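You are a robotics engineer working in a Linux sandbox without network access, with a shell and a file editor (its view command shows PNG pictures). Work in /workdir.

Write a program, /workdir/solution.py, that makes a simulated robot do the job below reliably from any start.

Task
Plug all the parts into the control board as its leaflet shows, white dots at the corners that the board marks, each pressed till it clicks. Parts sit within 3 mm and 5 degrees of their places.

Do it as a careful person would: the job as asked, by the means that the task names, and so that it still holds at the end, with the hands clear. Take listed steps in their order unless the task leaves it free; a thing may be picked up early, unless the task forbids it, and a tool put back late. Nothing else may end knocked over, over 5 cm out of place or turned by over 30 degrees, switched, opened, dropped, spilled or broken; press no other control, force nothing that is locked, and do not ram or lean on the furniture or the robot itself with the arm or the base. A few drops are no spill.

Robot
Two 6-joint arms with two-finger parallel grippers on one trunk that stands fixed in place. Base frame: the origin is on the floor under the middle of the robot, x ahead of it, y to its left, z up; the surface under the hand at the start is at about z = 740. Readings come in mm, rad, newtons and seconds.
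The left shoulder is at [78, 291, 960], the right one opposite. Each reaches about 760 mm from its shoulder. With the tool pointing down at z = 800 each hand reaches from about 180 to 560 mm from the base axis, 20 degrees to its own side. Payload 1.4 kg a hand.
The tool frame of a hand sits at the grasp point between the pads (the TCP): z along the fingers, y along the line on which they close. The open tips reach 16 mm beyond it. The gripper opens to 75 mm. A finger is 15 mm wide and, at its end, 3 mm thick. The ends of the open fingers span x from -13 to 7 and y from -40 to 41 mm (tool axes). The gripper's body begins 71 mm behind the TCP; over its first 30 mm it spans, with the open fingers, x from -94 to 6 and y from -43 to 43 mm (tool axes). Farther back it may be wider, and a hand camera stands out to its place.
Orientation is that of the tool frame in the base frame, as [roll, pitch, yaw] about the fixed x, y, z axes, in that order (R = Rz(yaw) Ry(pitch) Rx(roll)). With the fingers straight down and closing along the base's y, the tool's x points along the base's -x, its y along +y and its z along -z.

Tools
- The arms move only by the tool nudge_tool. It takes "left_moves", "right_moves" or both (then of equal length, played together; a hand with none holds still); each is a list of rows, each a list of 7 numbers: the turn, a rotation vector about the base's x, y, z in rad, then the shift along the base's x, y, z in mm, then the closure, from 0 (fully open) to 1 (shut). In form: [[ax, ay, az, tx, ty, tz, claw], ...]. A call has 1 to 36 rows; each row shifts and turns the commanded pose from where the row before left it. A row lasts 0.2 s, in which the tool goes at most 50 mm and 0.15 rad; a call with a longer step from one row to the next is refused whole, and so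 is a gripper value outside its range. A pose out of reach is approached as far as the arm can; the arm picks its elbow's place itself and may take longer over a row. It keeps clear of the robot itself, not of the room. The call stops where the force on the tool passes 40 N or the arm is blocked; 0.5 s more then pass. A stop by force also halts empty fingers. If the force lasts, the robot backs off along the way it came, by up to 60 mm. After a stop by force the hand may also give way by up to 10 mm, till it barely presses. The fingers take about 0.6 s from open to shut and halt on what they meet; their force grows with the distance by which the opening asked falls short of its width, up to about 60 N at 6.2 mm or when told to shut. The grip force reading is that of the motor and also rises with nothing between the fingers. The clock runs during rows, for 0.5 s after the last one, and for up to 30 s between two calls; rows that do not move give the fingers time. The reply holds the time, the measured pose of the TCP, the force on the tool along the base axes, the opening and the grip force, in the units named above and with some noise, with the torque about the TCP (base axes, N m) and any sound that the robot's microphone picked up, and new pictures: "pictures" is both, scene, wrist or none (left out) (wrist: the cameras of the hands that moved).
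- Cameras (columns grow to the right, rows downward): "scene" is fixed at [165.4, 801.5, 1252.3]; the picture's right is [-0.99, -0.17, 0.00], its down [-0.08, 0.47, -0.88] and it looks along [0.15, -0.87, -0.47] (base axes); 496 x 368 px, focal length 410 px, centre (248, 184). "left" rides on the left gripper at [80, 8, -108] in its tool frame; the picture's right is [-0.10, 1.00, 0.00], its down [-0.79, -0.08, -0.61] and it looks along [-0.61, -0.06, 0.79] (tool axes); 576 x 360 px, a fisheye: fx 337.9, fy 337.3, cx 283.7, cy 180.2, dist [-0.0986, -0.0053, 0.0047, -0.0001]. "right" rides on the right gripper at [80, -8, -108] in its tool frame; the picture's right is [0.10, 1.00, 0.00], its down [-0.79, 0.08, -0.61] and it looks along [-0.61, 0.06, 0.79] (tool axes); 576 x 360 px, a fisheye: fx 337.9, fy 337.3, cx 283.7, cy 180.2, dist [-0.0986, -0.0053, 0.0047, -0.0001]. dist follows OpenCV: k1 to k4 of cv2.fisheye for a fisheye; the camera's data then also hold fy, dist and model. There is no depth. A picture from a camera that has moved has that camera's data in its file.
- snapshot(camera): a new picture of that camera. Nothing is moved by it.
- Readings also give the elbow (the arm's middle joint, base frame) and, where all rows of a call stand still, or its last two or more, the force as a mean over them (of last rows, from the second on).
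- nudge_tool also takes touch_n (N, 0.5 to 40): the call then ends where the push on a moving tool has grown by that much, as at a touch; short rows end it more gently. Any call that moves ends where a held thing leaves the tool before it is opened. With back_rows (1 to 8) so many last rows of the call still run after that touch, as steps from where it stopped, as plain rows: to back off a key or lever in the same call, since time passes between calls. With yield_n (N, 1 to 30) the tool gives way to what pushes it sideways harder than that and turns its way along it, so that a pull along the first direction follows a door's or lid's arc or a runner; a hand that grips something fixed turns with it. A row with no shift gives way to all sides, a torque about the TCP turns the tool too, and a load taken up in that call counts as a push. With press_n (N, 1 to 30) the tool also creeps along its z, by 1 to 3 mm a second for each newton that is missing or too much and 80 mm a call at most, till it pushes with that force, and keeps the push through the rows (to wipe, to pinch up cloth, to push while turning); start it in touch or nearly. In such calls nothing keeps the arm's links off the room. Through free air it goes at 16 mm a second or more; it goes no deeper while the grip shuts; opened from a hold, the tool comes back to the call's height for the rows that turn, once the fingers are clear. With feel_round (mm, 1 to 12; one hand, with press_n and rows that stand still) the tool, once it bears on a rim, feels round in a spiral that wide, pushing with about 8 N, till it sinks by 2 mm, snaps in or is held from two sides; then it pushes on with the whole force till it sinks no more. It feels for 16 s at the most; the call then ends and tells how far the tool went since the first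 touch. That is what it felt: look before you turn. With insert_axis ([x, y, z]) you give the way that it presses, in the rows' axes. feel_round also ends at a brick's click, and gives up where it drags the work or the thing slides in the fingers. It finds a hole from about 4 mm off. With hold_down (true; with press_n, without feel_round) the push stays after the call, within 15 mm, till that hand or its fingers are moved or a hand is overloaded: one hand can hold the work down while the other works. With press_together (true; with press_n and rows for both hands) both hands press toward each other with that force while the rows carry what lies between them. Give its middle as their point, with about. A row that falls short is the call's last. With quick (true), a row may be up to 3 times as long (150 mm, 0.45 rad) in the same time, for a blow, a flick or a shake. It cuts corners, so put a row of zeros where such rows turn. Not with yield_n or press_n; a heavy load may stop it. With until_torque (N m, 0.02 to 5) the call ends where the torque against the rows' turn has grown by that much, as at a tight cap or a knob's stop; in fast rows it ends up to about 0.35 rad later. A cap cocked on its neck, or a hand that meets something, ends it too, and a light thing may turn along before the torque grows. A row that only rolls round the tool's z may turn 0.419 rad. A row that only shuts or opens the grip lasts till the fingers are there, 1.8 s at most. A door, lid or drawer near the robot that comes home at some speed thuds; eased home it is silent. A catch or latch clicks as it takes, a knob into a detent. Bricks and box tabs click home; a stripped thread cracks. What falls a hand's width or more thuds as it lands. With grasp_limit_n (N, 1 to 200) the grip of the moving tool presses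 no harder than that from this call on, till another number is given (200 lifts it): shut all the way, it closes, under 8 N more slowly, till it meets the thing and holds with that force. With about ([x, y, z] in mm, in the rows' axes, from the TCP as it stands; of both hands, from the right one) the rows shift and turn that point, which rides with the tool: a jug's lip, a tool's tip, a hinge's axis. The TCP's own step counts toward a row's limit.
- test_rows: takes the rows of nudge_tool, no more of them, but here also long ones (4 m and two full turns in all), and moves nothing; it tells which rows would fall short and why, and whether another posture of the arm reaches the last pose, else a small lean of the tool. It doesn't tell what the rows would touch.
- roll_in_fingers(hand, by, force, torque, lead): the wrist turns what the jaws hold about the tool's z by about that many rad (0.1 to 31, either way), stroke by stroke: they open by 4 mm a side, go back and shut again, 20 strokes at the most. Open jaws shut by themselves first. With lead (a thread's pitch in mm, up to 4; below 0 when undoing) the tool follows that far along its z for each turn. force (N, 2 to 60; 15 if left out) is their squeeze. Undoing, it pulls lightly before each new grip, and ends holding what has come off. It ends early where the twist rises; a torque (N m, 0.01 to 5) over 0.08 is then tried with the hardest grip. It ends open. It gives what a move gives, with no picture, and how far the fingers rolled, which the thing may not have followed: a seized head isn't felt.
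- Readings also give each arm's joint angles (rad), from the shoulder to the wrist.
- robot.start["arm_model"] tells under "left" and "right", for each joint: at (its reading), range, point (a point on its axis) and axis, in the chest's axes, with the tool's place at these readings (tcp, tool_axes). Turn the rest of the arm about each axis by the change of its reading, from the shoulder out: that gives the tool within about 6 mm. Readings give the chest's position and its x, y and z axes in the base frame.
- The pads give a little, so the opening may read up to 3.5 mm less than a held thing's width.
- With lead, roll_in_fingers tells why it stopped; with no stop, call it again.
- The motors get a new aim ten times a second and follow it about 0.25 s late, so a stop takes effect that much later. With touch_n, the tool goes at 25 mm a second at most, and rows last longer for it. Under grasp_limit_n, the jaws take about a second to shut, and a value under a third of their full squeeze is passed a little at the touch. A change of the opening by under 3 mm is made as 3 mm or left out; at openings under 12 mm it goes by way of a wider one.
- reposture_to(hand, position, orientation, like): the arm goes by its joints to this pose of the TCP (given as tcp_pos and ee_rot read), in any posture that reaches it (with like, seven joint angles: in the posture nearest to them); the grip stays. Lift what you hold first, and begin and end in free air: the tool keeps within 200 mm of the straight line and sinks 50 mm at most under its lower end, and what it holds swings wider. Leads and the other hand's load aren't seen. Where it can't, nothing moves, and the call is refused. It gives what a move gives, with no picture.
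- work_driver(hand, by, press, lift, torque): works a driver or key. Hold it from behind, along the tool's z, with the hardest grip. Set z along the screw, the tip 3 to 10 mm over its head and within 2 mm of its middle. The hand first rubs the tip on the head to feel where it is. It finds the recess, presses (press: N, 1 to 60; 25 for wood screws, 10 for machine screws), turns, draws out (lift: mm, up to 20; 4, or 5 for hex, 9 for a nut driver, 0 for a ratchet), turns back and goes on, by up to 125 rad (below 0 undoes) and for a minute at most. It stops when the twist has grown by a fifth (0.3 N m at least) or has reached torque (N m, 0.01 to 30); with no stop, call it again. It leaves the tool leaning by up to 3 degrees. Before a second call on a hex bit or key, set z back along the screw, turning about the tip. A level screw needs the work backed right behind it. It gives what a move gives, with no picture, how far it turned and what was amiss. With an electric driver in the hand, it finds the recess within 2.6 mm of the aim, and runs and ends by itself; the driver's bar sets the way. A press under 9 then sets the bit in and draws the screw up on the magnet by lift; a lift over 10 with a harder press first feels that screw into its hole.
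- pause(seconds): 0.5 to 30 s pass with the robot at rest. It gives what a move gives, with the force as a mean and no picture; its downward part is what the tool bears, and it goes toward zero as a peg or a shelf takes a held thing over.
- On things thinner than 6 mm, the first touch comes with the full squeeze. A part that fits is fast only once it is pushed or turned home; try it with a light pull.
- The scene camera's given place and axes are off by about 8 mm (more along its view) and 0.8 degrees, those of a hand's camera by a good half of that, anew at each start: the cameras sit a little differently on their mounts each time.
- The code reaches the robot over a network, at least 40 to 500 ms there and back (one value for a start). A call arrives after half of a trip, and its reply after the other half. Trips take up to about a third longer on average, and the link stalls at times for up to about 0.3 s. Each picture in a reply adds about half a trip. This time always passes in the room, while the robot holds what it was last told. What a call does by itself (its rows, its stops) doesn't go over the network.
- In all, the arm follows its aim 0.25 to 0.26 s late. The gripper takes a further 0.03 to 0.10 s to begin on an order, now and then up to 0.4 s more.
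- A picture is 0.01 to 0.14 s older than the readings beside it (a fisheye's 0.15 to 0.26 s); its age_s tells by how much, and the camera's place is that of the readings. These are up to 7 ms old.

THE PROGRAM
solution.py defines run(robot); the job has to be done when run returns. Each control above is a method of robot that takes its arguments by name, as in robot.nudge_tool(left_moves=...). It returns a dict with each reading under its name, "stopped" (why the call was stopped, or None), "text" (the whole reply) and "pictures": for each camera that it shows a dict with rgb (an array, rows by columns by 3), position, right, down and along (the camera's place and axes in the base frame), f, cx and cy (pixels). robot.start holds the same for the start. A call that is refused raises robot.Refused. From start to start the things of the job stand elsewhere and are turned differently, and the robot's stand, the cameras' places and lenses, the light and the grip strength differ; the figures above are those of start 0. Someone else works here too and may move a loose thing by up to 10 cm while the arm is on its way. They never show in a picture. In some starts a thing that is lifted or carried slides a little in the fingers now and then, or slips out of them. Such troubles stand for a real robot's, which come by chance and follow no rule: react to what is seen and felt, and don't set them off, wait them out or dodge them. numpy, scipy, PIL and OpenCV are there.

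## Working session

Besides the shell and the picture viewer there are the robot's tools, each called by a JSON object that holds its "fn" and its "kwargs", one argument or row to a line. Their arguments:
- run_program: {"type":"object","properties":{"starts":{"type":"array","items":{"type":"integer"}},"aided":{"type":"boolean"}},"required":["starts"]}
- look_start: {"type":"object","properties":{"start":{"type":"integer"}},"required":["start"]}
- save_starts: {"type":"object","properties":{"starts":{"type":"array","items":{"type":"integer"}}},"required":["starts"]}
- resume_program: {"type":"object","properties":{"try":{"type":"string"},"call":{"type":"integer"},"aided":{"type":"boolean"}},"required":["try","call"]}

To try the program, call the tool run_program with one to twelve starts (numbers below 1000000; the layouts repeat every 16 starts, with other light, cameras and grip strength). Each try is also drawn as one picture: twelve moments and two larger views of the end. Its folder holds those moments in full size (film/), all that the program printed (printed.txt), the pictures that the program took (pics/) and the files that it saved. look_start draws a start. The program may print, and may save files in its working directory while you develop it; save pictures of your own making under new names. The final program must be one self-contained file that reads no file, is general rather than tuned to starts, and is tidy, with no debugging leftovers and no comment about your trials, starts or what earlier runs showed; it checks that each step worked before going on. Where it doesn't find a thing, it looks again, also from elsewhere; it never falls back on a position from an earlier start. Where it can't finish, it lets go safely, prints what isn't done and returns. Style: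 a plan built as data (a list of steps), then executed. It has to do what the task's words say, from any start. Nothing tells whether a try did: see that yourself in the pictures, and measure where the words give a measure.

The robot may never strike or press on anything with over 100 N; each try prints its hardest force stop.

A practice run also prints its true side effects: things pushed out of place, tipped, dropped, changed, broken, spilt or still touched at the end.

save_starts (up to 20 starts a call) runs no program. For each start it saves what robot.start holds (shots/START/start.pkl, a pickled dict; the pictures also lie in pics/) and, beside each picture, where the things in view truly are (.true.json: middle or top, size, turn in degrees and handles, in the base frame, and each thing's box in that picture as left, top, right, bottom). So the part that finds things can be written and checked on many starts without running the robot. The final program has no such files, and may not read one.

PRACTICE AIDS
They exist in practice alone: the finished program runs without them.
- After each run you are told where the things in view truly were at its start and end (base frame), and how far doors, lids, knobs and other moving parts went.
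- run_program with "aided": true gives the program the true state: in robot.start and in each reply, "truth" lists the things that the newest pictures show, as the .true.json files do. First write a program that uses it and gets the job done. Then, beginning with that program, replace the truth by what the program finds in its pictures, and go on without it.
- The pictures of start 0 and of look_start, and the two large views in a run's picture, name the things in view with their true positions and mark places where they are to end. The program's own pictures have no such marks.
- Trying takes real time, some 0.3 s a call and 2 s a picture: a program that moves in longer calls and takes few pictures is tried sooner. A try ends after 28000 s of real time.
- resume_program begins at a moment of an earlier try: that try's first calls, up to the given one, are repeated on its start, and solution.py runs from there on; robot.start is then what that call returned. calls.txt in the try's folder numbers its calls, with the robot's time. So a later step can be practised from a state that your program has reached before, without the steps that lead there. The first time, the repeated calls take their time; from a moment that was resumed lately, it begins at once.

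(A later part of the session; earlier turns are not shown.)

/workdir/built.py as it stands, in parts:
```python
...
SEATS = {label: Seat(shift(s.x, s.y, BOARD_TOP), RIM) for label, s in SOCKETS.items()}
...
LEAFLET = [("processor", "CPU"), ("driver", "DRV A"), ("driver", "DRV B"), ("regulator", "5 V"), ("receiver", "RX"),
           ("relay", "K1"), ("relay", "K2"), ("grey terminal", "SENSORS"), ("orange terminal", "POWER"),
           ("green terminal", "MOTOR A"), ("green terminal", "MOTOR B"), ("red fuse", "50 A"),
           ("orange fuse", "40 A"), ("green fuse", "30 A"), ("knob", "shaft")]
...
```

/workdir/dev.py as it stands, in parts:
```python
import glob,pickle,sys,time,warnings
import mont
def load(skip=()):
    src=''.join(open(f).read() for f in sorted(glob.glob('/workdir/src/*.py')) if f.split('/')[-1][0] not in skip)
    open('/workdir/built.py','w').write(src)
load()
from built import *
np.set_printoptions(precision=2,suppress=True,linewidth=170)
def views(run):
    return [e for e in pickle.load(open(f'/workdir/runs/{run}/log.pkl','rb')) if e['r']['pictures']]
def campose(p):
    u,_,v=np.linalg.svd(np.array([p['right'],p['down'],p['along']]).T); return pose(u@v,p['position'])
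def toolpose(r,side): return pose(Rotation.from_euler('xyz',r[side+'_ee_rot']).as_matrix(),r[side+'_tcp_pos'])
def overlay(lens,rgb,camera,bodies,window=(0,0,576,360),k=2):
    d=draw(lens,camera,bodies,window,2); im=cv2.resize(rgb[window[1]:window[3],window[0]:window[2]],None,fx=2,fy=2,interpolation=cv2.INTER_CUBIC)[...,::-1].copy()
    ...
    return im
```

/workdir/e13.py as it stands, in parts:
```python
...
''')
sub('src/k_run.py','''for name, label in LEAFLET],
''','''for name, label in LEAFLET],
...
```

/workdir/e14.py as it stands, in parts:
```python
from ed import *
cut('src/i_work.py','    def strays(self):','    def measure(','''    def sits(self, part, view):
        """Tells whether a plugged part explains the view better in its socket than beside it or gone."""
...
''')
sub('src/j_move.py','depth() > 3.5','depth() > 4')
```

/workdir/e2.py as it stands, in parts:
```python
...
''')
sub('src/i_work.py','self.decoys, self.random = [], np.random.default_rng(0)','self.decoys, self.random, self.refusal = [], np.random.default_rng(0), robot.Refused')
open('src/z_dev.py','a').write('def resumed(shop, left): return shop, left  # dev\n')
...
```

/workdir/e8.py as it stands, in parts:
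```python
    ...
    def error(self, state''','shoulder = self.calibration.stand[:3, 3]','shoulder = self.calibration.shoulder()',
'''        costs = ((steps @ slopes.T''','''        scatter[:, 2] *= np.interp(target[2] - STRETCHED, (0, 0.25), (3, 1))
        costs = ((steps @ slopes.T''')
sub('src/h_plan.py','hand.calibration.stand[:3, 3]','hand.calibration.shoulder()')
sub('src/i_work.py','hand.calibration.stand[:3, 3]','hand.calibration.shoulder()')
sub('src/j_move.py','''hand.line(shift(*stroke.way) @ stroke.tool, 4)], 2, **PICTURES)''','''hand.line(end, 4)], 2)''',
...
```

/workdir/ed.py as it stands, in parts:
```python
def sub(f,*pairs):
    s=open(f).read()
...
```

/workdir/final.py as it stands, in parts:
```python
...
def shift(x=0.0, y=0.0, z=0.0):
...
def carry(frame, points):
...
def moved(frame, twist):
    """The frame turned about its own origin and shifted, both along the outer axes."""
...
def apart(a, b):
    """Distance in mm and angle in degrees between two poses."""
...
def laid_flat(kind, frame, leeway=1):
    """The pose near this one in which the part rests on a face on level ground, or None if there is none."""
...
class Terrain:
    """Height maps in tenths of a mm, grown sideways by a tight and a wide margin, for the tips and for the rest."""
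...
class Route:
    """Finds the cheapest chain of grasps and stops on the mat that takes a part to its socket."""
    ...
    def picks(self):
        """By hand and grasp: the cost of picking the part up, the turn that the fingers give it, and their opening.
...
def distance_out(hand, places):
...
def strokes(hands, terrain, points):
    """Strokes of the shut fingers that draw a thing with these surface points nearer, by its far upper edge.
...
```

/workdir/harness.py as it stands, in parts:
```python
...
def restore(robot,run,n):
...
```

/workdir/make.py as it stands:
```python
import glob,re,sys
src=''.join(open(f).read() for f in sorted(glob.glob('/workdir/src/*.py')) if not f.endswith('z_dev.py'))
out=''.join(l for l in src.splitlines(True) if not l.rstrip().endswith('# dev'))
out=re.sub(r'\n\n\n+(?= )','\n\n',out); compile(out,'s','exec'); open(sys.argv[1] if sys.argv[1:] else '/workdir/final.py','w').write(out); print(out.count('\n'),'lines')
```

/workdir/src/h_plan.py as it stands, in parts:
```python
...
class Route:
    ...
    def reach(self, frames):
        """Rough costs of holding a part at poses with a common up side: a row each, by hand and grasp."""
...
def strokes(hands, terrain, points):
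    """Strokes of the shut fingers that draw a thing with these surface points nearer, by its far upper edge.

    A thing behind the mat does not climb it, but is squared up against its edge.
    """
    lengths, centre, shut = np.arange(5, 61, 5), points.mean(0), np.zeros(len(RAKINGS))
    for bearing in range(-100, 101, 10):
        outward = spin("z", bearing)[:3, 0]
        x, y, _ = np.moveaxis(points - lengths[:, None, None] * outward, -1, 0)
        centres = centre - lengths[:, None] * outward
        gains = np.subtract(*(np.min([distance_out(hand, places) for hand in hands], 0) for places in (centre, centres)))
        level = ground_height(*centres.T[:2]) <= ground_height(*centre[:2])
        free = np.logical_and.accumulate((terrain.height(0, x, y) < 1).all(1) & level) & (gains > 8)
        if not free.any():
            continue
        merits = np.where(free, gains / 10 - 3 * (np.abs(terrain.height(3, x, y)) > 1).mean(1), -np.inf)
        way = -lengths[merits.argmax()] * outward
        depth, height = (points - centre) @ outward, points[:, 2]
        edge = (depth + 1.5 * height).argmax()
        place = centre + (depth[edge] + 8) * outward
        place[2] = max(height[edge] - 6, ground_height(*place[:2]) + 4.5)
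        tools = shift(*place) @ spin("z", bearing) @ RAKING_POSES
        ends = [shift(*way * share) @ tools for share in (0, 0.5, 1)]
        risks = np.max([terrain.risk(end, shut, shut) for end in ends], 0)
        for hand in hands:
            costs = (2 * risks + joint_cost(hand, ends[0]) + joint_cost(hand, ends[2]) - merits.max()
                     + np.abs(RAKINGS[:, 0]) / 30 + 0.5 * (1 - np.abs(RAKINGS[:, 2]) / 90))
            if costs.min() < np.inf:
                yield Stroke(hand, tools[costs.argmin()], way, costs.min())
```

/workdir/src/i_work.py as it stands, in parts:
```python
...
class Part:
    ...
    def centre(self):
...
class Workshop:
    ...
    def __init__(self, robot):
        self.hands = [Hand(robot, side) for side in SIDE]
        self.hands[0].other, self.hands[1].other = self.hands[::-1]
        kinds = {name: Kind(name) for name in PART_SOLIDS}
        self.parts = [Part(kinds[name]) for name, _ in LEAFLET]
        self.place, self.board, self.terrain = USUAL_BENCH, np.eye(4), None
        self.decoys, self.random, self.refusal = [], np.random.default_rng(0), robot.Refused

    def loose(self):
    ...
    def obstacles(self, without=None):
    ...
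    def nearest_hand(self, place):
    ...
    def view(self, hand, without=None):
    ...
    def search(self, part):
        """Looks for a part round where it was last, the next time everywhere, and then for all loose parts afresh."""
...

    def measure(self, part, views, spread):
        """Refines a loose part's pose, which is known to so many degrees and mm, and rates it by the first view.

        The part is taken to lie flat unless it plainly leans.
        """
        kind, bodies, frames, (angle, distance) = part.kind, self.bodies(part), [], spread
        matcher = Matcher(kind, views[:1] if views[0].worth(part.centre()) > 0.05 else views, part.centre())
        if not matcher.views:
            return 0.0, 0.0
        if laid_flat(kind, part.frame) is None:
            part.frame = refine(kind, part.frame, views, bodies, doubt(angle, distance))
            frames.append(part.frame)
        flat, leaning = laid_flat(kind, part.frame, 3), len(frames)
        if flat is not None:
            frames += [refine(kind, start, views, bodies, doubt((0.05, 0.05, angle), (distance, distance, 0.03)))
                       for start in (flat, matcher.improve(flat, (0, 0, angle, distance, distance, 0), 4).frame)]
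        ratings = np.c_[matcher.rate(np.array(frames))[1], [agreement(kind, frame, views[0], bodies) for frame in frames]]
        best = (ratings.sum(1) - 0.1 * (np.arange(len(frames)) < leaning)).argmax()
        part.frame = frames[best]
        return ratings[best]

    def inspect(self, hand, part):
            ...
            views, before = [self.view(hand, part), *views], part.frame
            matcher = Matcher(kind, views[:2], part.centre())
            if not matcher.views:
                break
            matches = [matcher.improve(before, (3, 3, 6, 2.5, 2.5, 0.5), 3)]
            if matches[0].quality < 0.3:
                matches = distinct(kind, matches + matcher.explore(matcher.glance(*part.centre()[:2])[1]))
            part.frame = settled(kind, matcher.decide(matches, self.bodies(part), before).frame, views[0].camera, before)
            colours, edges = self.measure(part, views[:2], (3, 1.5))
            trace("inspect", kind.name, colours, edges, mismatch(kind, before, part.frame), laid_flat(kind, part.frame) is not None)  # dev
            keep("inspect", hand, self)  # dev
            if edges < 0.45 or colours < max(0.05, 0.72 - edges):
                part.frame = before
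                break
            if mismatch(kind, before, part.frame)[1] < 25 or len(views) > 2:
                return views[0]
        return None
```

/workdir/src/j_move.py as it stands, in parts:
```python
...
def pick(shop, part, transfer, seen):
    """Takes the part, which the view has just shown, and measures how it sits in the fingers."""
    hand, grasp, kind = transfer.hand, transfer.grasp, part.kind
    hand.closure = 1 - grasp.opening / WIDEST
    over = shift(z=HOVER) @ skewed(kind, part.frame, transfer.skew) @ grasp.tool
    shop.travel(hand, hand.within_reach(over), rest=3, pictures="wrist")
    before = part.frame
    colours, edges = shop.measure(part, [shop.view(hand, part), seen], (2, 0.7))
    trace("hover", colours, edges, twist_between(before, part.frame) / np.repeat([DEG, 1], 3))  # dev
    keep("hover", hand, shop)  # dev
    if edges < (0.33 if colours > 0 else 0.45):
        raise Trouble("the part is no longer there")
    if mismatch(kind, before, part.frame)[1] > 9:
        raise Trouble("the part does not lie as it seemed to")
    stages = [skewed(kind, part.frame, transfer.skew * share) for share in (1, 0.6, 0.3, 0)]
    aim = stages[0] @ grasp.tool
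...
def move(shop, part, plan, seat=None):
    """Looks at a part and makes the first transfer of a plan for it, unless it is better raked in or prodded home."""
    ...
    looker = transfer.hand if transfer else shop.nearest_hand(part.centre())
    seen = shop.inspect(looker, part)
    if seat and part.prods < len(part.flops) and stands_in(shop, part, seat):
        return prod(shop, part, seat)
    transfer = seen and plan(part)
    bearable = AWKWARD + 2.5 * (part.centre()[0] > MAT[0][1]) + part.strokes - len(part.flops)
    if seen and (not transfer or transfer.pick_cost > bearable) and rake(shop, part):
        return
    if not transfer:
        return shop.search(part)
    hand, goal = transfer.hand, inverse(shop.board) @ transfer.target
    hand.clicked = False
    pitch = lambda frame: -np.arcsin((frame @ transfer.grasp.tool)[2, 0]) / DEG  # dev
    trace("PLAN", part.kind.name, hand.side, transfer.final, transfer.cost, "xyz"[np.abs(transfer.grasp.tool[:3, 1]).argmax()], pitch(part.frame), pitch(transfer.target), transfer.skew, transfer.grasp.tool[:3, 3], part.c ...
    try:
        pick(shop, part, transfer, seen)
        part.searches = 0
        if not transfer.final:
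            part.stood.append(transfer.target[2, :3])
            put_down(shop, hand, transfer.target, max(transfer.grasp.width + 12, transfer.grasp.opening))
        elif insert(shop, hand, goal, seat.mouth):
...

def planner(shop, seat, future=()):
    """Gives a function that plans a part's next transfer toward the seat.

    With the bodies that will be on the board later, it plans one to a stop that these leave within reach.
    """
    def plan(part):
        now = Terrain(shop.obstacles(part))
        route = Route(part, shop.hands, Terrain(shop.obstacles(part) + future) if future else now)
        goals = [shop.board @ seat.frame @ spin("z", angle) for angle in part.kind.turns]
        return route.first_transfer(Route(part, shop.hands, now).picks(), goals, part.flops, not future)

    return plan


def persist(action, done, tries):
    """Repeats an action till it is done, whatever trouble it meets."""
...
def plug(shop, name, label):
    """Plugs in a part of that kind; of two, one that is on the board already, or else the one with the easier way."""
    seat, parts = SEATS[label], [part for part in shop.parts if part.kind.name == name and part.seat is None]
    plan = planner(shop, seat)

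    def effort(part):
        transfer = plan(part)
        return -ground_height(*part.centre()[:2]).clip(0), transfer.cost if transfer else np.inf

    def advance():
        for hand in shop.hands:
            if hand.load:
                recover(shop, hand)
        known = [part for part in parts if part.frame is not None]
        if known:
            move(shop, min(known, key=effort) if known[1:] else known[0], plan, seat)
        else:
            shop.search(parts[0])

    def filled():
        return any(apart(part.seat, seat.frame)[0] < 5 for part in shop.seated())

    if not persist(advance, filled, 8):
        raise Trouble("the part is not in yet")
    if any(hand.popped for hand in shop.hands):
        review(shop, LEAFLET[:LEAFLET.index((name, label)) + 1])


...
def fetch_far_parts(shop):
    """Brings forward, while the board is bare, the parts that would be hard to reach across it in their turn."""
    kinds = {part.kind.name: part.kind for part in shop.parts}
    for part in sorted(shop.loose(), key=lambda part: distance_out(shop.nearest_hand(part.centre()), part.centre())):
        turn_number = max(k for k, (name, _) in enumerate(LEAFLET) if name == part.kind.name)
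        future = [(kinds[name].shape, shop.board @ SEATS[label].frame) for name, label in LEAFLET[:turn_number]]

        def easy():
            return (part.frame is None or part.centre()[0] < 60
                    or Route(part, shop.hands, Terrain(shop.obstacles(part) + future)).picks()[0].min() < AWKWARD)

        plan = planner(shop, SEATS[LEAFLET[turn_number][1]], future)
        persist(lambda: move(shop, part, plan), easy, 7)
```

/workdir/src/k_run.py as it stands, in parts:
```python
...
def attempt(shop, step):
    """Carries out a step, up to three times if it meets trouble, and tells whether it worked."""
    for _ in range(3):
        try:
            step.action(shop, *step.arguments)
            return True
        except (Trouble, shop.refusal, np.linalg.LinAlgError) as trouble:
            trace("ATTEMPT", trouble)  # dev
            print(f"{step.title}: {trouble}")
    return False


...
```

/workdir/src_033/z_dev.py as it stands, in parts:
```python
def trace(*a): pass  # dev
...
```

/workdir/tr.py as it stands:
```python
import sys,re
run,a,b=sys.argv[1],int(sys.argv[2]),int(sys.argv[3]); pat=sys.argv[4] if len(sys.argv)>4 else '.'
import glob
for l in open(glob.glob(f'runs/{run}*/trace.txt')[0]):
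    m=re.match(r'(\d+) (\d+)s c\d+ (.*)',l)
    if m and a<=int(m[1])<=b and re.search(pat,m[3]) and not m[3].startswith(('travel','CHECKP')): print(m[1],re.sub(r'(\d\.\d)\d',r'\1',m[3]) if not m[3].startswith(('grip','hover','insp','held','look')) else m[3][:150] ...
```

```bash
cd /workdir; for r in runs/044_*; do echo == $r $(grep "^heard" $r/replies.txt | sort | uniq -c | tr '\n' ' ') plans $(grep -c PLAN $r/trace.txt); grep -E "TROUBLE|STOPPED|SEARCH|CLIPPED|ASTRAY|NOROOM|RAKE|gone|PROD|STRAY|HEARD|CRASH" $r/trace.txt | cut -c1-100 | grep -v blocked ; done; cut -c1-250 synth1.log
```

```text
== runs/044_start83 15 heard: snap plans 29
31 170s c68 RAKE relay left [148.59 214.46 7.79] [-10.42 59.09 -0.00] -1.46 [-17.64 67.47 60.99 13.1
39 209s c73 RAKE processor right [116.78 66.94 9.41] [-10.42 -59.09 -0.00] -2.02 [21.62 66.59 54.53 
67 277s c80 NOROOM 36
182 642s c145 SEARCH receiver 1
== runs/044_start86 15 heard: snap plans 30
23 132s c66 RAKE orange terminal right [179.22 -243.69 0.80] [-19.70 3.47 -0.00] -1.57 [10.92 71.34 
59 264s c98 RAKE red fuse right [128.59 -21.55 4.45] [-30.64 -25.71 -0.00] -3.37 [25.52 69.27 58.94 
66 290s c103 RAKE red fuse right [102.44 -40.29 4.45] [-6.95 -39.39 -0.00] -0.49 [16.04 70.98 54.07 
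145 539s c176 TROUBLE the fingers did not grip the part as planned
418 1235s c258 SEARCH orange fuse 1
423 1262s c265 TROUBLE the part does not lie as it seemed to
425 1269s c269 SEARCH orange fuse 2
441 1345s c278 SEARCH orange fuse 3
459 1436s c295 TROUBLE the part does not lie as it seemed to
461 1443s c296 SEARCH orange fuse 4
== runs/044_start87 15 heard: snap plans 32
95 342s c81 TROUBLE the fingers did not get round the part
407 1332s c184 TROUBLE the part did not click home
== runs/044_start88 15 heard: snap plans 35
24 132s c55 TROUBLE the fingers did not get round the part
383 1139s c235 TROUBLE the part did not click home
== runs/044_start90 15 heard: snap plans 35
21 122s c53 RAKE green terminal right [138.48 -268.78 7.55] [-60.00 -0.00 -0.00] -5.99 [0.15 69.88 5
28 153s c59 RAKE receiver right [126.92 3.97 10.16] [-30.64 -25.71 -0.00] -3.03 [20.32 73.69 50.60 1
36 191s c66 RAKE driver left [112.82 119.76 8.50] [-51.68 18.81 -0.00] -3.57 [-18.96 75.98 55.69 -1.
44 229s c72 RAKE regulator right [130.52 75.57 9.50] [-29.54 -5.21 -0.00] -1.39 [24.75 81.47 38.32 1
52 259s c77 RAKE regulator right [102.94 62.65 9.50] [-12.50 -21.65 -0.00] -0.43 [26.52 72.51 52.96 
59 285s c84 RAKE regulator right [88.76 41.53 9.50] [-0.00 -25.00 -0.00] 1.91 [21.60 68.92 55.49 17.
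68 318s c94 SEARCH regulator 1
72 336s c102 SEARCH regulator 2
89 420s c118 SEARCH regulator 3
106 529s c161 SEARCH regulator 4
131 606s c178 SEARCH driver 1
221 891s c225 SEARCH regulator 5
237 961s c232 SEARCH regulator 6
254 1049s c252 SEARCH regulator 7
258 1064s c257 SEARCH regulator 8
274 1136s c267 SEARCH regulator 9
291 1225s c288 SEARCH regulator 10
295 1240s c292 SEARCH regulator 11
311 1310s c300 SEARCH regulator 12
327 1383s c326 TROUBLE the part is not in yet
328 1408s c329 SEARCH regulator 13
332 1427s c336 SEARCH regulator 14
349 1507s c349 SEARCH regulator 15
366 1601s c376 SEARCH regulator 16
370 1619s c384 SEARCH regulator 17
388 1705s c399 SEARCH regulator 18
405 1796s c422 RAKE regulator right [88.92 40.57 9.50] [-0.00 -25.00 -0.00] 1.97 [21.70 68.94 55.94 
421 1854s c439 TROUBLE the part is not in yet
== runs/044_start91 15 heard: snap plans 32
363 1221s c196 TROUBLE the part did not click home
417 1386s c212 TROUBLE the part did not click home
nohup: failed to run command 'setsid': No such file or directory
```

```bash
cd /workdir; (nohup nice -n 19 python3 synth.py 4 200 > synth1.log 2>&1 &) ; python3 tr.py 044_start90 44 110 "inspect|SEARCH|RAKE|raked|found reg|gone|PLAN|DONE" | cut -c1-170; python3 tr.py 044_start90 215 450 "inspect|SEARCH|RAKE|raked|found reg|gone|PLAN|DONE|put" | cut -c1-130 | tail -42
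```

```text
44 inspect regulator 0.45 0.91 [1.92 3.87] True
44 RAKE regulator right [130.5 75.5 9.5] [-29.5 -5.2 -0.0] -1.3 [24.7 81.4 38.3 11.7 -10.4 100.9] [146.8 78.8 13.0]
49 raked [2.6 -2.7 5.3] [4.6 1.3 -0.2]
51 inspect regulator 0.45 0.92 [5.14 0.51] True
52 inspect regulator 0.47 0.91 [0.25 0.09] True
52 RAKE regulator right [102.9 62.6 9.5] [-12.5 -21.6 -0.0] -0.4 [26.5 72.5 52.9 11.5 13.1 -102.1] [111.8 78.3 13.0]
56 raked [1.6 2.6 2.8] [4.2 2.8 -0.3]
58 inspect regulator 0.45 0.90 [4.22 16.79] True
59 inspect regulator 0.44 0.93 [0.30 0.19] True
59 RAKE regulator right [88.7 41.5 9.5] [-0.0 -25.0 -0.0] 1.9 [21.6 68.9 55.4 17.7 26.0 -87.9] [88.9 54.9 13.0]
63 raked [6.2 3.2 3.7] [5.0 1.8 -1.3]
65 inspect regulator 0.32 0.62 [21.28 108.32] False
66 inspect regulator 0.34 0.53 [7.49 31.01] True
67 inspect regulator 0.49 0.92 [6.49 95.26] True
68 inspect regulator 0.46 0.92 [0.41 0.23] True
68 SEARCH regulator 1
71 found regulator [0.4 [85.8 40.7 10.3] [0.0 0.0 1.0]]
72 inspect regulator 0.42 0.92 [1.64 2.76] True
72 SEARCH regulator 2
88 found regulator [0.4 [86.3 41.1 9.7] [0.0 0.0 1.0]]
89 inspect regulator 0.48 0.92 [0.95 1.27] True
89 SEARCH regulator 3
105 found regulator [0.4 [86.3 41.0 9.7] [0.0 0.0 1.0]]
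106 inspect regulator 0.43 0.92 [0.82 1.72] True
106 SEARCH regulator 4
109 found regulator [0.4 [85.7 40.6 10.3] [0.0 0.0 1.0]]
109 DONE bring forward the parts that lie behind the board
110 inspect processor 0.41 0.83 [2.13 2.07] False
110 PLAN processor right True 3.6 x -5.2 5.0 0 [0.0 4.5 26.5] [-189.7 208.3 8.9]
291 inspect regulator 0.44 0.90 [1.57 1.98] True
291 SEARCH regulator 10
294 found regulator [0.4 [86.0 40.7 10.0] [0.0 0.0 1.0]]
295 inspect regulator 0.48 0.92 [1.12 1.74] True
295 SEARCH regulator 11
311 found regulator None
311 SEARCH regulator 12
327 found regulator [0.4 [86.1 41.0 9.8] [0.0 0.0 1.0]]
328 inspect regulator 0.48 0.92 [0.87 1.86] True
328 SEARCH regulator 13
331 found regulator [0.4 [85.9 40.6 10.1] [0.0 0.0 1.0]]
332 inspect regulator 0.48 0.90 [1.33 2.33] True
332 SEARCH regulator 14
348 found regulator [0.0 [55.5 12.3 35.5] [0.9 -0.3 -0.0]]
349 inspect regulator -0.00 0.00 [28.23 175.61] False
349 SEARCH regulator 15
365 found regulator [0.4 [86.3 41.1 9.6] [0.0 0.0 1.0]]
366 inspect regulator 0.40 0.89 [2.25 1.40] True
366 SEARCH regulator 16
369 found regulator [0.4 [85.7 40.5 10.2] [0.0 0.0 1.0]]
370 inspect regulator 0.42 0.88 [2.43 2.02] True
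370 SEARCH regulator 17
386 found regulator [0.1 [56.1 12.7 36.0] [0.9 -0.3 -0.0]]
387 inspect regulator 0.47 0.84 [49.00 138.55] True
388 inspect regulator 0.46 0.91 [0.80 11.86] True
388 SEARCH regulator 18
404 found regulator [0.4 [86.4 41.0 9.6] [0.0 0.0 1.0]]
405 inspect regulator 0.39 0.88 [2.52 1.18] True
405 RAKE regulator right [88.9 40.5 9.5] [-0.0 -25.0 -0.0] 1.9 [21.7 68.9 55.9 17.4 26.1 -87.8] [89.1 54.0 13.0]
409 raked [8.5 -3.0 3.6] [3.2 0.9 -0.1]
411 inspect regulator 0.47 0.70 [18.57 119.44] False
412 inspect regulator 0.47 0.73 [1.90 1.52] False
413 inspect regulator 0.47 0.75 [0.88 1.07] False
413 PLAN regulator right False 19.9 x 46.7 46.7 24 [0.0 -10.7 -6.4] [87.6 27.3 10.9]
419 put [0.3 -0.1 -0.0 2.0 1.3 2.5]
424 inspect regulator 0.61 0.74 [7.93 105.19] True
425 inspect regulator 0.57 0.71 [0.13 0.44] True
425 PLAN regulator right False 11.8 z 50.0 -40.0 0 [8.9 -9.5 9.5] [-139.5 148.4 8.0]
436 put [-5.4 -7.7 -0.0 -0.7 0.6 5.5]
441 inspect regulator 0.54 0.61 [2.02 0.46] True
441 PLAN regulator left False 7.6 y 45.0 -45.0 0 [7.0 -0.5 27.1] [-156.1 23.0 11.0]
450 put [0.1 -0.5 -0.3 -0.4 -2.7 1.9]
```

```bash
cd /workdir; python3 tr.py 044_start86 414 480 "inspect|SEARCH|hover|found orange f|gone|PLAN|DONE|put|TROUB|look" | cut -c1-150 | awk '!/look/ || (++k%4==1)' | head -50
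```

```text
417 DONE plug the red fuse into 50 A
418 look right 0.69 [3.22 0.82] [-0.03 -0.57 0.81]
418 inspect orange fuse -0.03 0.79 [3.86 15.35] True
418 SEARCH orange fuse 1
421 found orange fuse [0.5 [-196.2 -242.6 0.8] [0.9 0.2 -0.0]]
422 look right 0.82 [2.45 0.28] [0.05 -0.44 0.43]
422 inspect orange fuse 0.30 0.73 [4.06 1.29] False
422 PLAN orange fuse right True 3.2 y -28.4 60.0 0 [11.0 0.0 24.8] [-195.2 -245.1 3.9]
423 hover 0.66 0.89 [1.38 15.16 1.04 -1.15 3.43 -7.33]
423 TROUBLE the part does not lie as it seemed to
425 inspect orange fuse 0.07 0.85 [5.51 19.13] False
425 SEARCH orange fuse 2
428 look left 0.83 [0.35 0.20] [0.02 -0.39 0.88]
432 look left 0.82 [1.27 0.44] [-0.02 -0.58 0.51]
437 look right 0.77 [1.99 0.43] [0.11 -0.24 0.22]
441 found orange fuse None
441 SEARCH orange fuse 3
442 look right 0.80 [0.84 0.18] [0.10 -0.01 0.72]
447 look left 0.88 [1.03 0.30] [0.06 -0.75 0.62]
452 look right 0.76 [0.53 0.30] [0.09 -0.40 0.34]
456 look right 0.85 [0.82 0.24] [-0.00 0.27 0.62]
457 found orange fuse [0.4 [-196.4 -242.6 0.2] [0.9 0.2 0.0]]
458 inspect orange fuse 0.37 0.86 [1.42 3.30] False
458 PLAN orange fuse right True 6.3 y -30.5 55.0 0 [14.3 0.0 25.0] [-196.3 -242.4 -1.2]
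459 hover 0.65 0.89 [-2.08 12.79 0.82 -0.08 0.26 -1.40]
459 TROUBLE the part does not lie as it seemed to
461 inspect orange fuse 0.05 0.82 [2.29 14.64] False
461 SEARCH orange fuse 4
462 look right 0.79 [3.22 0.21] [-0.02 -0.90 0.27]
464 found orange fuse [0.5 [-196.1 -242.6 1.0] [0.9 0.2 -0.0]]
465 inspect orange fuse 0.36 0.86 [1.95 2.99] False
465 PLAN orange fuse right False 7.6 y 4.9 5.0 0 [15.6 0.0 19.4] [-196.4 -241.7 -0.6]
466 look right 0.79 [1.93 0.40] [0.08 -0.06 0.97]
466 hover 0.44 0.85 [0.83 -1.72 -0.46 -0.21 -0.14 0.17]
471 put [0.0 0.3 0.1 0.9 -0.1 0.2]
476 inspect orange fuse 0.56 0.89 [0.57 0.15] True
476 PLAN orange fuse left True 3.7 y -40.0 50.0 0 [13.4 0.0 26.2] [-128.4 -0.5 4.4]
477 look left 0.84 [1.69 0.17] [0.16 -0.37 1.28]
477 hover 0.32 0.88 [-0.00 0.01 0.01 -0.14 0.10 -0.01]
```

```bash
cd /workdir; python3 - <<'E'
from ed import *
sub('src/i_work.py','''    def measure(self, part, views, spread):
        """Refines a loose part's pose, which is known to so many degrees and mm, and rates it by the first view.

        The part is taken to lie flat unless it plainly leans.
''','''    def measure(self, part, views, spread, leeway):
        """Refines a loose part's pose, which is known to so many degrees and mm, and rates it by the first view.

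        A part that is flat within the leeway is taken to be so unless it plainly leans.
''','''laid_flat(kind, part.frame, 3), len(frames)''','''laid_flat(kind, part.frame, leeway), len(frames)''','''self.measure(part, views[:2], (3, 1.5))''','''self.measure(part, views[:2], (3, 1.5), 3)''')
sub('src/j_move.py','''seen], (2, 0.7))''','''seen], (2, 0.7), 1)''')
E
python3 dev.py; cat > t49.py <<'E'
import sys,harness,built,time,glob
from harness import *
class Rb: start={}; Refused=Exception
import os; os.makedirs('/tmp/x',exist_ok=True); os.chdir('/tmp/x')
W,left=restore(Rb(),'044_start90',109)
for q in W.loose():
    if q.centre()[0]>40: print(q.kind.name,q.centre().round(),q.frame[2,:3].round(1),distance_out(W.nearest_hand(q.centre()),q.centre()).round())
q=W.parts[3]; f0=q.frame
for label,wo in (('all',None),('no receiver',W.parts[4])):
    if wo: wo.frame=None
    for dy in (0,-10,-20,-40,-60,-80):
        q.frame=shift(y=dy)@f0; T=Terrain(W.obstacles(q))
        s=min(strokes(W.hands,T,carry(q.frame,q.kind.points)),key=lambda s:s.cost,default=None)
        print(label,dy,Route(q,W.hands,T).picks()[0].min().round(1),s and (s.way.round(),s.cost.round(1)))
E
python3 t49.py; cut -c1-250 synth1.log
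```

```text
driver [ 64. 138.   8.] [ 1.   0.  -0.1] 640.0
regulator [86. 41. 10.] [0. 0. 1.] 652.0
receiver [ 93. -16.  10.] [-0. -0.  1.] 638.0
grey terminal [  54. -209.    8.] [ 1. -0.  0.] 562.0
green terminal [  83. -270.    8.] [1. 0. 0.] 592.0
all 0 inf None
all -10 inf None
all -20 8.4 None
all -40 inf None
all -60 inf None
all -80 inf None
no receiver 0 inf None
no receiver -10 inf None
no receiver -20 8.0 None
no receiver -40 4.3 None
no receiver -60 1.3 None
no receiver -80 0.5 None
4 OK [472.  83. 745.] 31 57s  
```

```bash
cd /workdir; python3 - <<'E'
from ed import *
sub('src/h_plan.py','''        x, y, _ = np.moveaxis(points - lengths[:, None, None] * outward, -1, 0)
        centres = centre - lengths[:, None] * outward
''','''        centres = centre - lengths[:, None] * outward
        x, y, _ = np.moveaxis(centres[:, None] + 0.75 * (points - centre), -1, 0)
''')
sub('src/j_move.py','''    if not transfer:
        return shop.search(part)
''','''    if not transfer:
        if not (seen and make_room(shop, part)):
            shop.search(part)
        return
''','''def planner(shop, seat, future=()):
''','''def make_room(shop, part):
    """Sets aside a loose part that lies near this one. False if there is none that can be moved."""
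    for other in sorted(shop.loose(), key=lambda other: apart(other.frame, part.frame)[0]):
        plan = planner(shop, SEATS[dict(LEAFLET)[other.kind.name]], [])
        if other is not part and len(other.stood) < 2 and apart(other.frame, part.frame)[0] < 100 and plan(other):
            trace("ROOM", other.kind.name)  # dev
            move(shop, other, plan)
            return True
    return False


def planner(shop, seat, future=None):
''','''    With the bodies that will be on the board later, it plans one to a stop that these leave within reach.
''','''    Given a list of bodies that will be on the board later, it plans one to a stop that these leave within reach.
''','''part.flops, not future)''','''part.flops, future is None)''','''persist(advance, filled, 8)''','''persist(advance, filled, 12)''','''easy, 7)''','''easy, 9)''')
sub('src/k_run.py','''except (Trouble, shop.refusal, np.linalg.LinAlgError) as trouble:
            trace("ATTEMPT", trouble)''','''except Exception as trouble:
            trace("ATTEMPT", trouble if isinstance(trouble, Trouble) else "CRASH " + __import__("traceback").format_exc())''')
sub('src/i_work.py','''self.decoys, self.random, self.refusal = [], np.random.default_rng(0), robot.Refused''','''self.decoys, self.random = [], np.random.default_rng(0)''')
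E
python3 dev.py; python3 t49.py; cut -c1-250 synth1.log; cat src/z_dev.py
```

```text
driver [ 64. 138.   8.] [ 1.   0.  -0.1] 640.0
regulator [86. 41. 10.] [0. 0. 1.] 652.0
receiver [ 93. -16.  10.] [-0. -0.  1.] 638.0
grey terminal [  54. -209.    8.] [ 1. -0.  0.] 562.0
green terminal [  83. -270.    8.] [1. 0. 0.] 592.0
all 0 inf None
all -10 inf None
all -20 8.4 None
all -40 inf None
all -60 inf None
all -80 inf None
no receiver 0 inf (array([ 10., -59.,  -0.]), np.float64(0.3))
no receiver -10 inf (array([ 10., -59.,  -0.]), np.float64(0.4))
no receiver -20 8.0 (array([ 10., -59.,  -0.]), np.float64(0.6))
no receiver -40 4.3 (array([ 10., -59.,  -0.]), np.float64(1.1))
no receiver -60 1.3 None
no receiver -80 0.5 None
4 OK [472.  83. 745.] 31 57s  
5 OK [514.  82. 750.] 31 27s  
def trace(*a): pass  # dev
def keep(*a): pass  # dev
def checkpoint(*a): pass  # dev
def resumed(shop, left): return shop, left  # dev
```

```bash
cd /workdir; cut -c1-250 synth1.log | tail -40; pgrep -af synth.py; ls runs | tail -8
```

```text
4 OK [472.  83. 745.] 31 57s  
5 OK [514.  82. 750.] 31 27s  
043_start85
043_start89
044_start83
044_start86
044_start87
044_start88
044_start90
044_start91
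```

```bash
cd /workdir; python3 dev.py; python3 make.py; cp full_solution.py solution.py; cat full_solution.py; wc -l final.py; free -m
```

```text
2434 lines
import sys; sys.path.insert(0,"/workdir")
from harness import *
def run(robot): whole(robot)
2434 final.py
               total        used        free      shared  buff/cache   available
Mem:            3984         488        3097          13         658        3496
Swap:              0           0           0
```

{"fn": "run_program", "kwargs": {
  "starts": [106,102,92,93,94,95]
}}

```text
start 106: the program ran to its end; ended at 1911 s after 602 calls; force stops 0; side effects: none; picture: runs/045_start106/film.png
truly, at the start (base frame, mm): processor module middle [377.0, 139.0, 755.0], turned 119.0 degrees; regulator module middle [694.0, 4.0, 757.0], turned 104.0 degrees; receiver module middle [691.0, -67.0, 758.0], turned 57.0 degrees; motor driver middle [679.0, 49.0, 756.0], turned -114.0 degrees; motor driver middle [423.0, 46.0, 756.0], turned 10.0 degrees; plug-in relay middle [445.0, 131.0, 756.0], turned -176.0 degrees; plug-in relay middle [436.0, -74.0, 756.0], turned -51.0 degrees; green blade fuse middle [375.0, 46.0, 749.0], turned -171.0 degrees; orange blade fuse middle [436.0, -121.0, 752.0], turned -148.0 degrees; red blade fuse middle [509.0, -222.0, 752.0], turned 77.0 degrees; two-way terminal block middle [703.0, -340.0, 755.0], turned 110.0 degrees; two-way terminal block middle [409.0, -196.0, 755.0], turned 52.0 degrees; three-way terminal block middle [398.0, -328.0, 755.0], turned 93.0 degrees; four-way terminal block middle [619.0, -280.0, 755.0], turned 116.0 degrees; speed knob middle [387.0, -145.0, 756.0], turned 155.0 degrees; dusting brush middle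 [440.0, 415.0, 783.0], turned -90.0 degrees
truly, at the end (base frame, mm): processor module middle [520.0, -106.0, 775.0], turned -91.0 degrees; regulator module middle [568.0, -126.0, 775.0], turned -89.0 degrees; receiver module middle [568.0, -160.0, 776.0], turned -90.0 degrees; motor driver middle [568.0, -54.0, 777.0], turned -90.0 degrees; motor driver middle [568.0, -90.0, 777.0], turned -89.0 degrees; plug-in relay middle [568.0, -18.0, 781.0], turned -90.0 degrees; plug-in relay middle [568.0, 18.0, 781.0], turned 90.0 degrees; green blade fuse middle [520.0, 17.0, 781.0], turned 90.0 degrees; orange blade fuse middle [520.0, -21.0, 781.0], turned 91.0 degrees; red blade fuse middle [520.0, -59.0, 781.0], turned 91.0 degrees; two-way terminal block middle [613.0, -24.0, 777.0], turned -90.0 degrees; two-way terminal block middle [612.0, 18.0, 777.0], turned -88.0 degrees; three-way terminal block middle [613.0, -78.0, 777.0], turned -90.0 degrees; four-way terminal block middle [613.0, -140.0, 777.0], turned -90.0 degrees; speed knob middle [520.0, -158.0, 786.0], turned 166.0 degrees; dusting brush middle [440.0, 415.0, 783.0], turned -90.0 degrees
All parts have clicked home.
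cpu 461 MB 450

start 102: the program ran to its end; ended at 1760 s after 587 calls; force stops 0; side effects: none; picture: runs/045_start102/film.png
truly, at the start (base frame, mm): processor module middle [396.0, -20.0, 758.0], turned 96.0 degrees; regulator module middle [324.0, 256.0, 753.0], turned -66.0 degrees; receiver module middle [347.0, -7.0, 758.0], turned 124.0 degrees; motor driver middle [327.0, 120.0, 753.0], turned -172.0 degrees; motor driver middle [406.0, 185.0, 756.0], turned -158.0 degrees; plug-in relay middle [363.0, 60.0, 756.0], turned 175.0 degrees; plug-in relay middle [349.0, 188.0, 756.0], turned -145.0 degrees; green blade fuse middle [570.0, -310.0, 752.0], turned -147.0 degrees; orange blade fuse middle [320.0, -263.0, 748.0], turned 172.0 degrees; red blade fuse middle [644.0, -42.0, 752.0], turned 50.0 degrees; two-way terminal block middle [656.0, 54.0, 755.0], turned 72.0 degrees; two-way terminal block middle [501.0, -258.0, 755.0], turned -122.0 degrees; three-way terminal block middle [691.0, -266.0, 751.0], turned 142.0 degrees; four-way terminal block middle [386.0, -245.0, 755.0], turned 158.0 degrees; speed knob middle [582.0, 114.0, 756.0], turned -75.0 degrees; control board middle [515.0, -20.0, 768.0], turned -90.0 degrees
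truly, at the end (base frame, mm): processor module middle [470.0, -56.0, 775.0], turned -90.0 degrees; regulator module middle [518.0, -76.0, 775.0], turned -92.0 degrees; receiver module middle [519.0, -110.0, 776.0], turned -89.0 degrees; motor driver middle [518.0, -4.0, 777.0], turned -89.0 degrees; motor driver middle [518.0, -40.0, 777.0], turned -90.0 degrees; plug-in relay middle [518.0, 32.0, 781.0], turned 90.0 degrees; green blade fuse middle [470.0, 68.0, 781.0], turned 90.0 degrees; orange blade fuse middle [470.0, 30.0, 781.0], turned 90.0 degrees; red blade fuse middle [470.0, -8.0, 780.0], turned 90.0 degrees; two-way terminal block middle [562.0, 69.0, 777.0], turned -90.0 degrees; two-way terminal block middle [562.0, 27.0, 777.0], turned -91.0 degrees; three-way terminal block middle [563.0, -27.0, 777.0], turned -90.0 degrees; four-way terminal block middle [563.0, -89.0, 777.0], turned -89.0 degrees; speed knob middle [471.0, -108.0, 786.0], turned -118.0 degrees; flux jar middle [395.0, 365.0, 765.0], turned -90.0 degrees; swab tube middle [495.0, 370.0, 778.0], turned -90.0 degrees
All parts have clicked home.
cpu 405 MB 461

start 92: the program ran to its end; ended at 2146 s after 570 calls; force stops 0; side effects: none; picture: runs/045_start92/film.png
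truly, at the start (base frame, mm): processor module middle [543.0, 310.0, 758.0], turned -115.0 degrees; regulator module middle [281.0, 284.0, 757.0], turned 120.0 degrees; receiver module middle [360.0, 190.0, 758.0], turned -106.0 degrees; motor driver middle [401.0, 239.0, 756.0], turned 8.0 degrees; motor driver middle [299.0, 2.0, 756.0], turned -85.0 degrees; plug-in relay middle [225.0, 72.0, 752.0], turned -175.0 degrees; plug-in relay middle [537.0, 113.0, 756.0], turned -49.0 degrees; green blade fuse middle [262.0, -63.0, 752.0], turned 87.0 degrees; orange blade fuse middle [305.0, -109.0, 752.0], turned -92.0 degrees; red blade fuse middle [485.0, -212.0, 752.0], turned 68.0 degrees; two-way terminal block middle [533.0, -222.0, 755.0], turned 28.0 degrees; two-way terminal block middle [520.0, -87.0, 755.0], turned 13.0 degrees; three-way terminal block middle [570.0, -257.0, 755.0], turned -66.0 degrees; four-way terminal block middle [559.0, -133.0, 755.0], turned -19.0 degrees; speed knob middle [240.0, 213.0, 756.0], turned -166.0 degrees; folded club t-shirt middle [380.0, -418.0, 771.0], turned -89.0 degrees
truly, at the end (base frame, mm): processor module middle [371.0, -6.0, 775.0], turned -90.0 degrees; regulator module middle [419.0, -26.0, 775.0], turned -89.0 degrees; receiver module middle [419.0, -60.0, 776.0], turned -90.0 degrees; motor driver middle [419.0, 10.0, 777.0], turned -89.0 degrees; motor driver middle [419.0, 46.0, 777.0], turned -89.0 degrees; plug-in relay middle [419.0, 82.0, 781.0], turned 90.0 degrees; plug-in relay middle [419.0, 118.0, 781.0], turned 90.0 degrees; green blade fuse middle [371.0, 118.0, 780.0], turned 89.0 degrees; orange blade fuse middle [371.0, 80.0, 780.0], turned -90.0 degrees; red blade fuse middle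 [371.0, 42.0, 780.0], turned 90.0 degrees; two-way terminal block middle [463.0, 76.0, 777.0], turned -90.0 degrees; two-way terminal block middle [463.0, 118.0, 777.0], turned -90.0 degrees; three-way terminal block middle [463.0, 22.0, 777.0], turned -90.0 degrees; four-way terminal block middle [463.0, -40.0, 777.0], turned -90.0 degrees; speed knob middle [371.0, -58.0, 786.0], turned 133.0 degrees; folded club t-shirt middle [380.0, -418.0, 771.0], turned -89.0 degrees
All parts have clicked home.
cpu 637 MB 448

start 93: the program ran to its end; ended at 2213 s after 568 calls; force stops 0; side effects: none; picture: runs/045_start93/film.png
truly, at the start (base frame, mm): processor module middle [553.0, 147.0, 758.0], turned -123.0 degrees; regulator module middle [525.0, -140.0, 757.0], turned 124.0 degrees; receiver module middle [505.0, 147.0, 758.0], turned -173.0 degrees; motor driver middle [258.0, -157.0, 756.0], turned 85.0 degrees; motor driver middle [278.0, 122.0, 756.0], turned -41.0 degrees; plug-in relay middle [547.0, 18.0, 756.0], turned 151.0 degrees; plug-in relay middle [507.0, 30.0, 756.0], turned 127.0 degrees; green blade fuse middle [498.0, -382.0, 752.0], turned -70.0 degrees; orange blade fuse middle [226.0, -68.0, 748.0], turned -93.0 degrees; red blade fuse middle [268.0, 4.0, 752.0], turned -164.0 degrees; two-way terminal block middle [241.0, -306.0, 755.0], turned 87.0 degrees; two-way terminal block middle [365.0, -342.0, 755.0], turned -5.0 degrees; three-way terminal block middle [281.0, -265.0, 755.0], turned 41.0 degrees; four-way terminal block middle [274.0, -100.0, 755.0], turned 122.0 degrees; speed knob middle [450.0, 162.0, 756.0], turned -84.0 degrees; dusting brush middle [290.0, 365.0, 783.0], turned -90.0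 degrees
truly, at the end (base frame, mm): processor module middle [372.0, -156.0, 775.0], turned -89.0 degrees; regulator module middle [420.0, -176.0, 775.0], turned -89.0 degrees; receiver module middle [420.0, -210.0, 776.0], turned -90.0 degrees; motor driver middle [420.0, -140.0, 777.0], turned -90.0 degrees; motor driver middle [419.0, -104.0, 777.0], turned -88.0 degrees; plug-in relay middle [419.0, -68.0, 781.0], turned 90.0 degrees; plug-in relay middle [419.0, -32.0, 781.0], turned 90.0 degrees; green blade fuse middle [371.0, -32.0, 780.0], turned 89.0 degrees; orange blade fuse middle [371.0, -70.0, 780.0], turned 90.0 degrees; red blade fuse middle [371.0, -107.0, 782.0], turned 91.0 degrees; two-way terminal block middle [464.0, -74.0, 777.0], turned -90.0 degrees; two-way terminal block middle [464.0, -32.0, 777.0], turned -90.0 degrees; three-way terminal block middle [464.0, -128.0, 777.0], turned -91.0 degrees; four-way terminal block middle [464.0, -190.0, 777.0], turned -91.0 degrees; speed knob middle [372.0, -208.0, 786.0], turned -103.0 degrees; dusting brush middle [290.0, 365.0, 783.0], turned -90.0 degrees
All parts have clicked home.
cpu 762 MB 444

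start 94: the program ran to its end; ended at 2267 s after 650 calls; force stops 0; side effects: none; picture: runs/045_start94/film.png
truly, at the start (base frame, mm): processor module middle [575.0, -101.0, 758.0], turned -91.0 degrees; regulator module middle [342.0, 192.0, 751.0], turned 171.0 degrees; receiver module middle [340.0, -95.0, 758.0], turned -28.0 degrees; motor driver middle [288.0, -96.0, 756.0], turned -108.0 degrees; motor driver middle [414.0, 95.0, 756.0], turned 14.0 degrees; plug-in relay middle [512.0, 90.0, 756.0], turned -106.0 degrees; plug-in relay middle [314.0, 127.0, 756.0], turned -166.0 degrees; green blade fuse middle [391.0, -263.0, 752.0], turned 73.0 degrees; orange blade fuse middle [501.0, -408.0, 752.0], turned -16.0 degrees; red blade fuse middle [328.0, -35.0, 752.0], turned -13.0 degrees; two-way terminal block middle [619.0, -399.0, 755.0], turned -168.0 degrees; two-way terminal block middle [290.0, -299.0, 755.0], turned -69.0 degrees; three-way terminal block middle [318.0, -188.0, 755.0], turned 161.0 degrees; four-way terminal block middle [403.0, -349.0, 755.0], turned 102.0 degrees; speed knob middle [483.0, 23.0, 756.0], turned 173.0 degrees; flux jar middle [345.0, 265.0, 765.0], turned -90.0 degrees
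truly, at the end (base frame, mm): processor module middle [417.0, -156.0, 775.0], turned -90.0 degrees; regulator module middle [465.0, -177.0, 775.0], turned -90.0 degrees; receiver module middle [464.0, -211.0, 776.0], turned -91.0 degrees; motor driver middle [465.0, -141.0, 777.0], turned -91.0 degrees; motor driver middle [466.0, -105.0, 777.0], turned -91.0 degrees; plug-in relay middle [466.0, -33.0, 781.0], turned 90.0 degrees; plug-in relay middle [466.0, -69.0, 781.0], turned 89.0 degrees; green blade fuse middle [418.0, -32.0, 780.0], turned -91.0 degrees; orange blade fuse middle [418.0, -70.0, 780.0], turned 89.0 degrees; red blade fuse middle [418.0, -108.0, 780.0], turned 90.0 degrees; two-way terminal block middle [511.0, -33.0, 777.0], turned -90.0 degrees; two-way terminal block middle [510.0, -75.0, 777.0], turned -92.0 degrees; three-way terminal block middle [510.0, -129.0, 777.0], turned -91.0 degrees; four-way terminal block middle [509.0, -191.0, 777.0], turned -91.0 degrees; speed knob middle [416.0, -208.0, 786.0], turned -102.0 degrees; dusting brush middle [340.0, 365.0, 783.0], turned -90.0 degrees
All parts have clicked home.
cpu 725 MB 450

start 95: the program ran to its end; ended at 2101 s after 543 calls; force stops 0; side effects: none; picture: runs/045_start95/film.png
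truly, at the start (base frame, mm): processor module middle [582.0, 330.0, 756.0], turned -18.0 degrees; regulator module middle [403.0, 359.0, 757.0], turned -99.0 degrees; receiver module middle [522.0, 236.0, 758.0], turned 135.0 degrees; motor driver middle [545.0, 104.0, 756.0], turned -61.0 degrees; motor driver middle [295.0, 78.0, 756.0], turned -179.0 degrees; plug-in relay middle [243.0, 217.0, 756.0], turned -112.0 degrees; plug-in relay middle [433.0, 273.0, 756.0], turned -15.0 degrees; green blade fuse middle [226.0, 43.0, 750.0], turned -127.0 degrees; orange blade fuse middle [509.0, -83.0, 752.0], turned 62.0 degrees; red blade fuse middle [284.0, 206.0, 752.0], turned -26.0 degrees; two-way terminal block middle [429.0, -214.0, 755.0], turned 32.0 degrees; two-way terminal block middle [368.0, -122.0, 755.0], turned -148.0 degrees; three-way terminal block middle [274.0, -130.0, 755.0], turned -9.0 degrees; four-way terminal block middle [557.0, -198.0, 755.0], turned 36.0 degrees; speed knob middle [285.0, -11.0, 756.0], turned 75.0 degrees; folded club t-shirt middle [380.0, -368.0, 771.0], turned -89.0 degrees
truly, at the end (base frame, mm): processor module middle [371.0, 44.0, 775.0], turned -91.0 degrees; regulator module middle [419.0, 24.0, 775.0], turned -89.0 degrees; receiver module middle [419.0, -10.0, 776.0], turned -89.0 degrees; motor driver middle [419.0, 96.0, 777.0], turned -90.0 degrees; motor driver middle [419.0, 60.0, 777.0], turned -90.0 degrees; plug-in relay middle [419.0, 132.0, 781.0], turned -90.0 degrees; plug-in relay middle [419.0, 168.0, 781.0], turned 91.0 degrees; green blade fuse middle [371.0, 168.0, 780.0], turned -91.0 degrees; orange blade fuse middle [371.0, 130.0, 781.0], turned -90.0 degrees; red blade fuse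 middle [371.0, 92.0, 780.0], turned 90.0 degrees; two-way terminal block middle [463.0, 168.0, 777.0], turned -90.0 degrees; two-way terminal block middle [463.0, 126.0, 777.0], turned -91.0 degrees; three-way terminal block middle [463.0, 72.0, 777.0], turned -90.0 degrees; four-way terminal block middle [463.0, 10.0, 777.0], turned -90.0 degrees; speed knob middle [371.0, -8.0, 786.0], turned 74.0 degrees; folded club t-shirt middle [380.0, -368.0, 771.0], turned -89.0 degrees
All parts have clicked home.
cpu 652 MB 444
```

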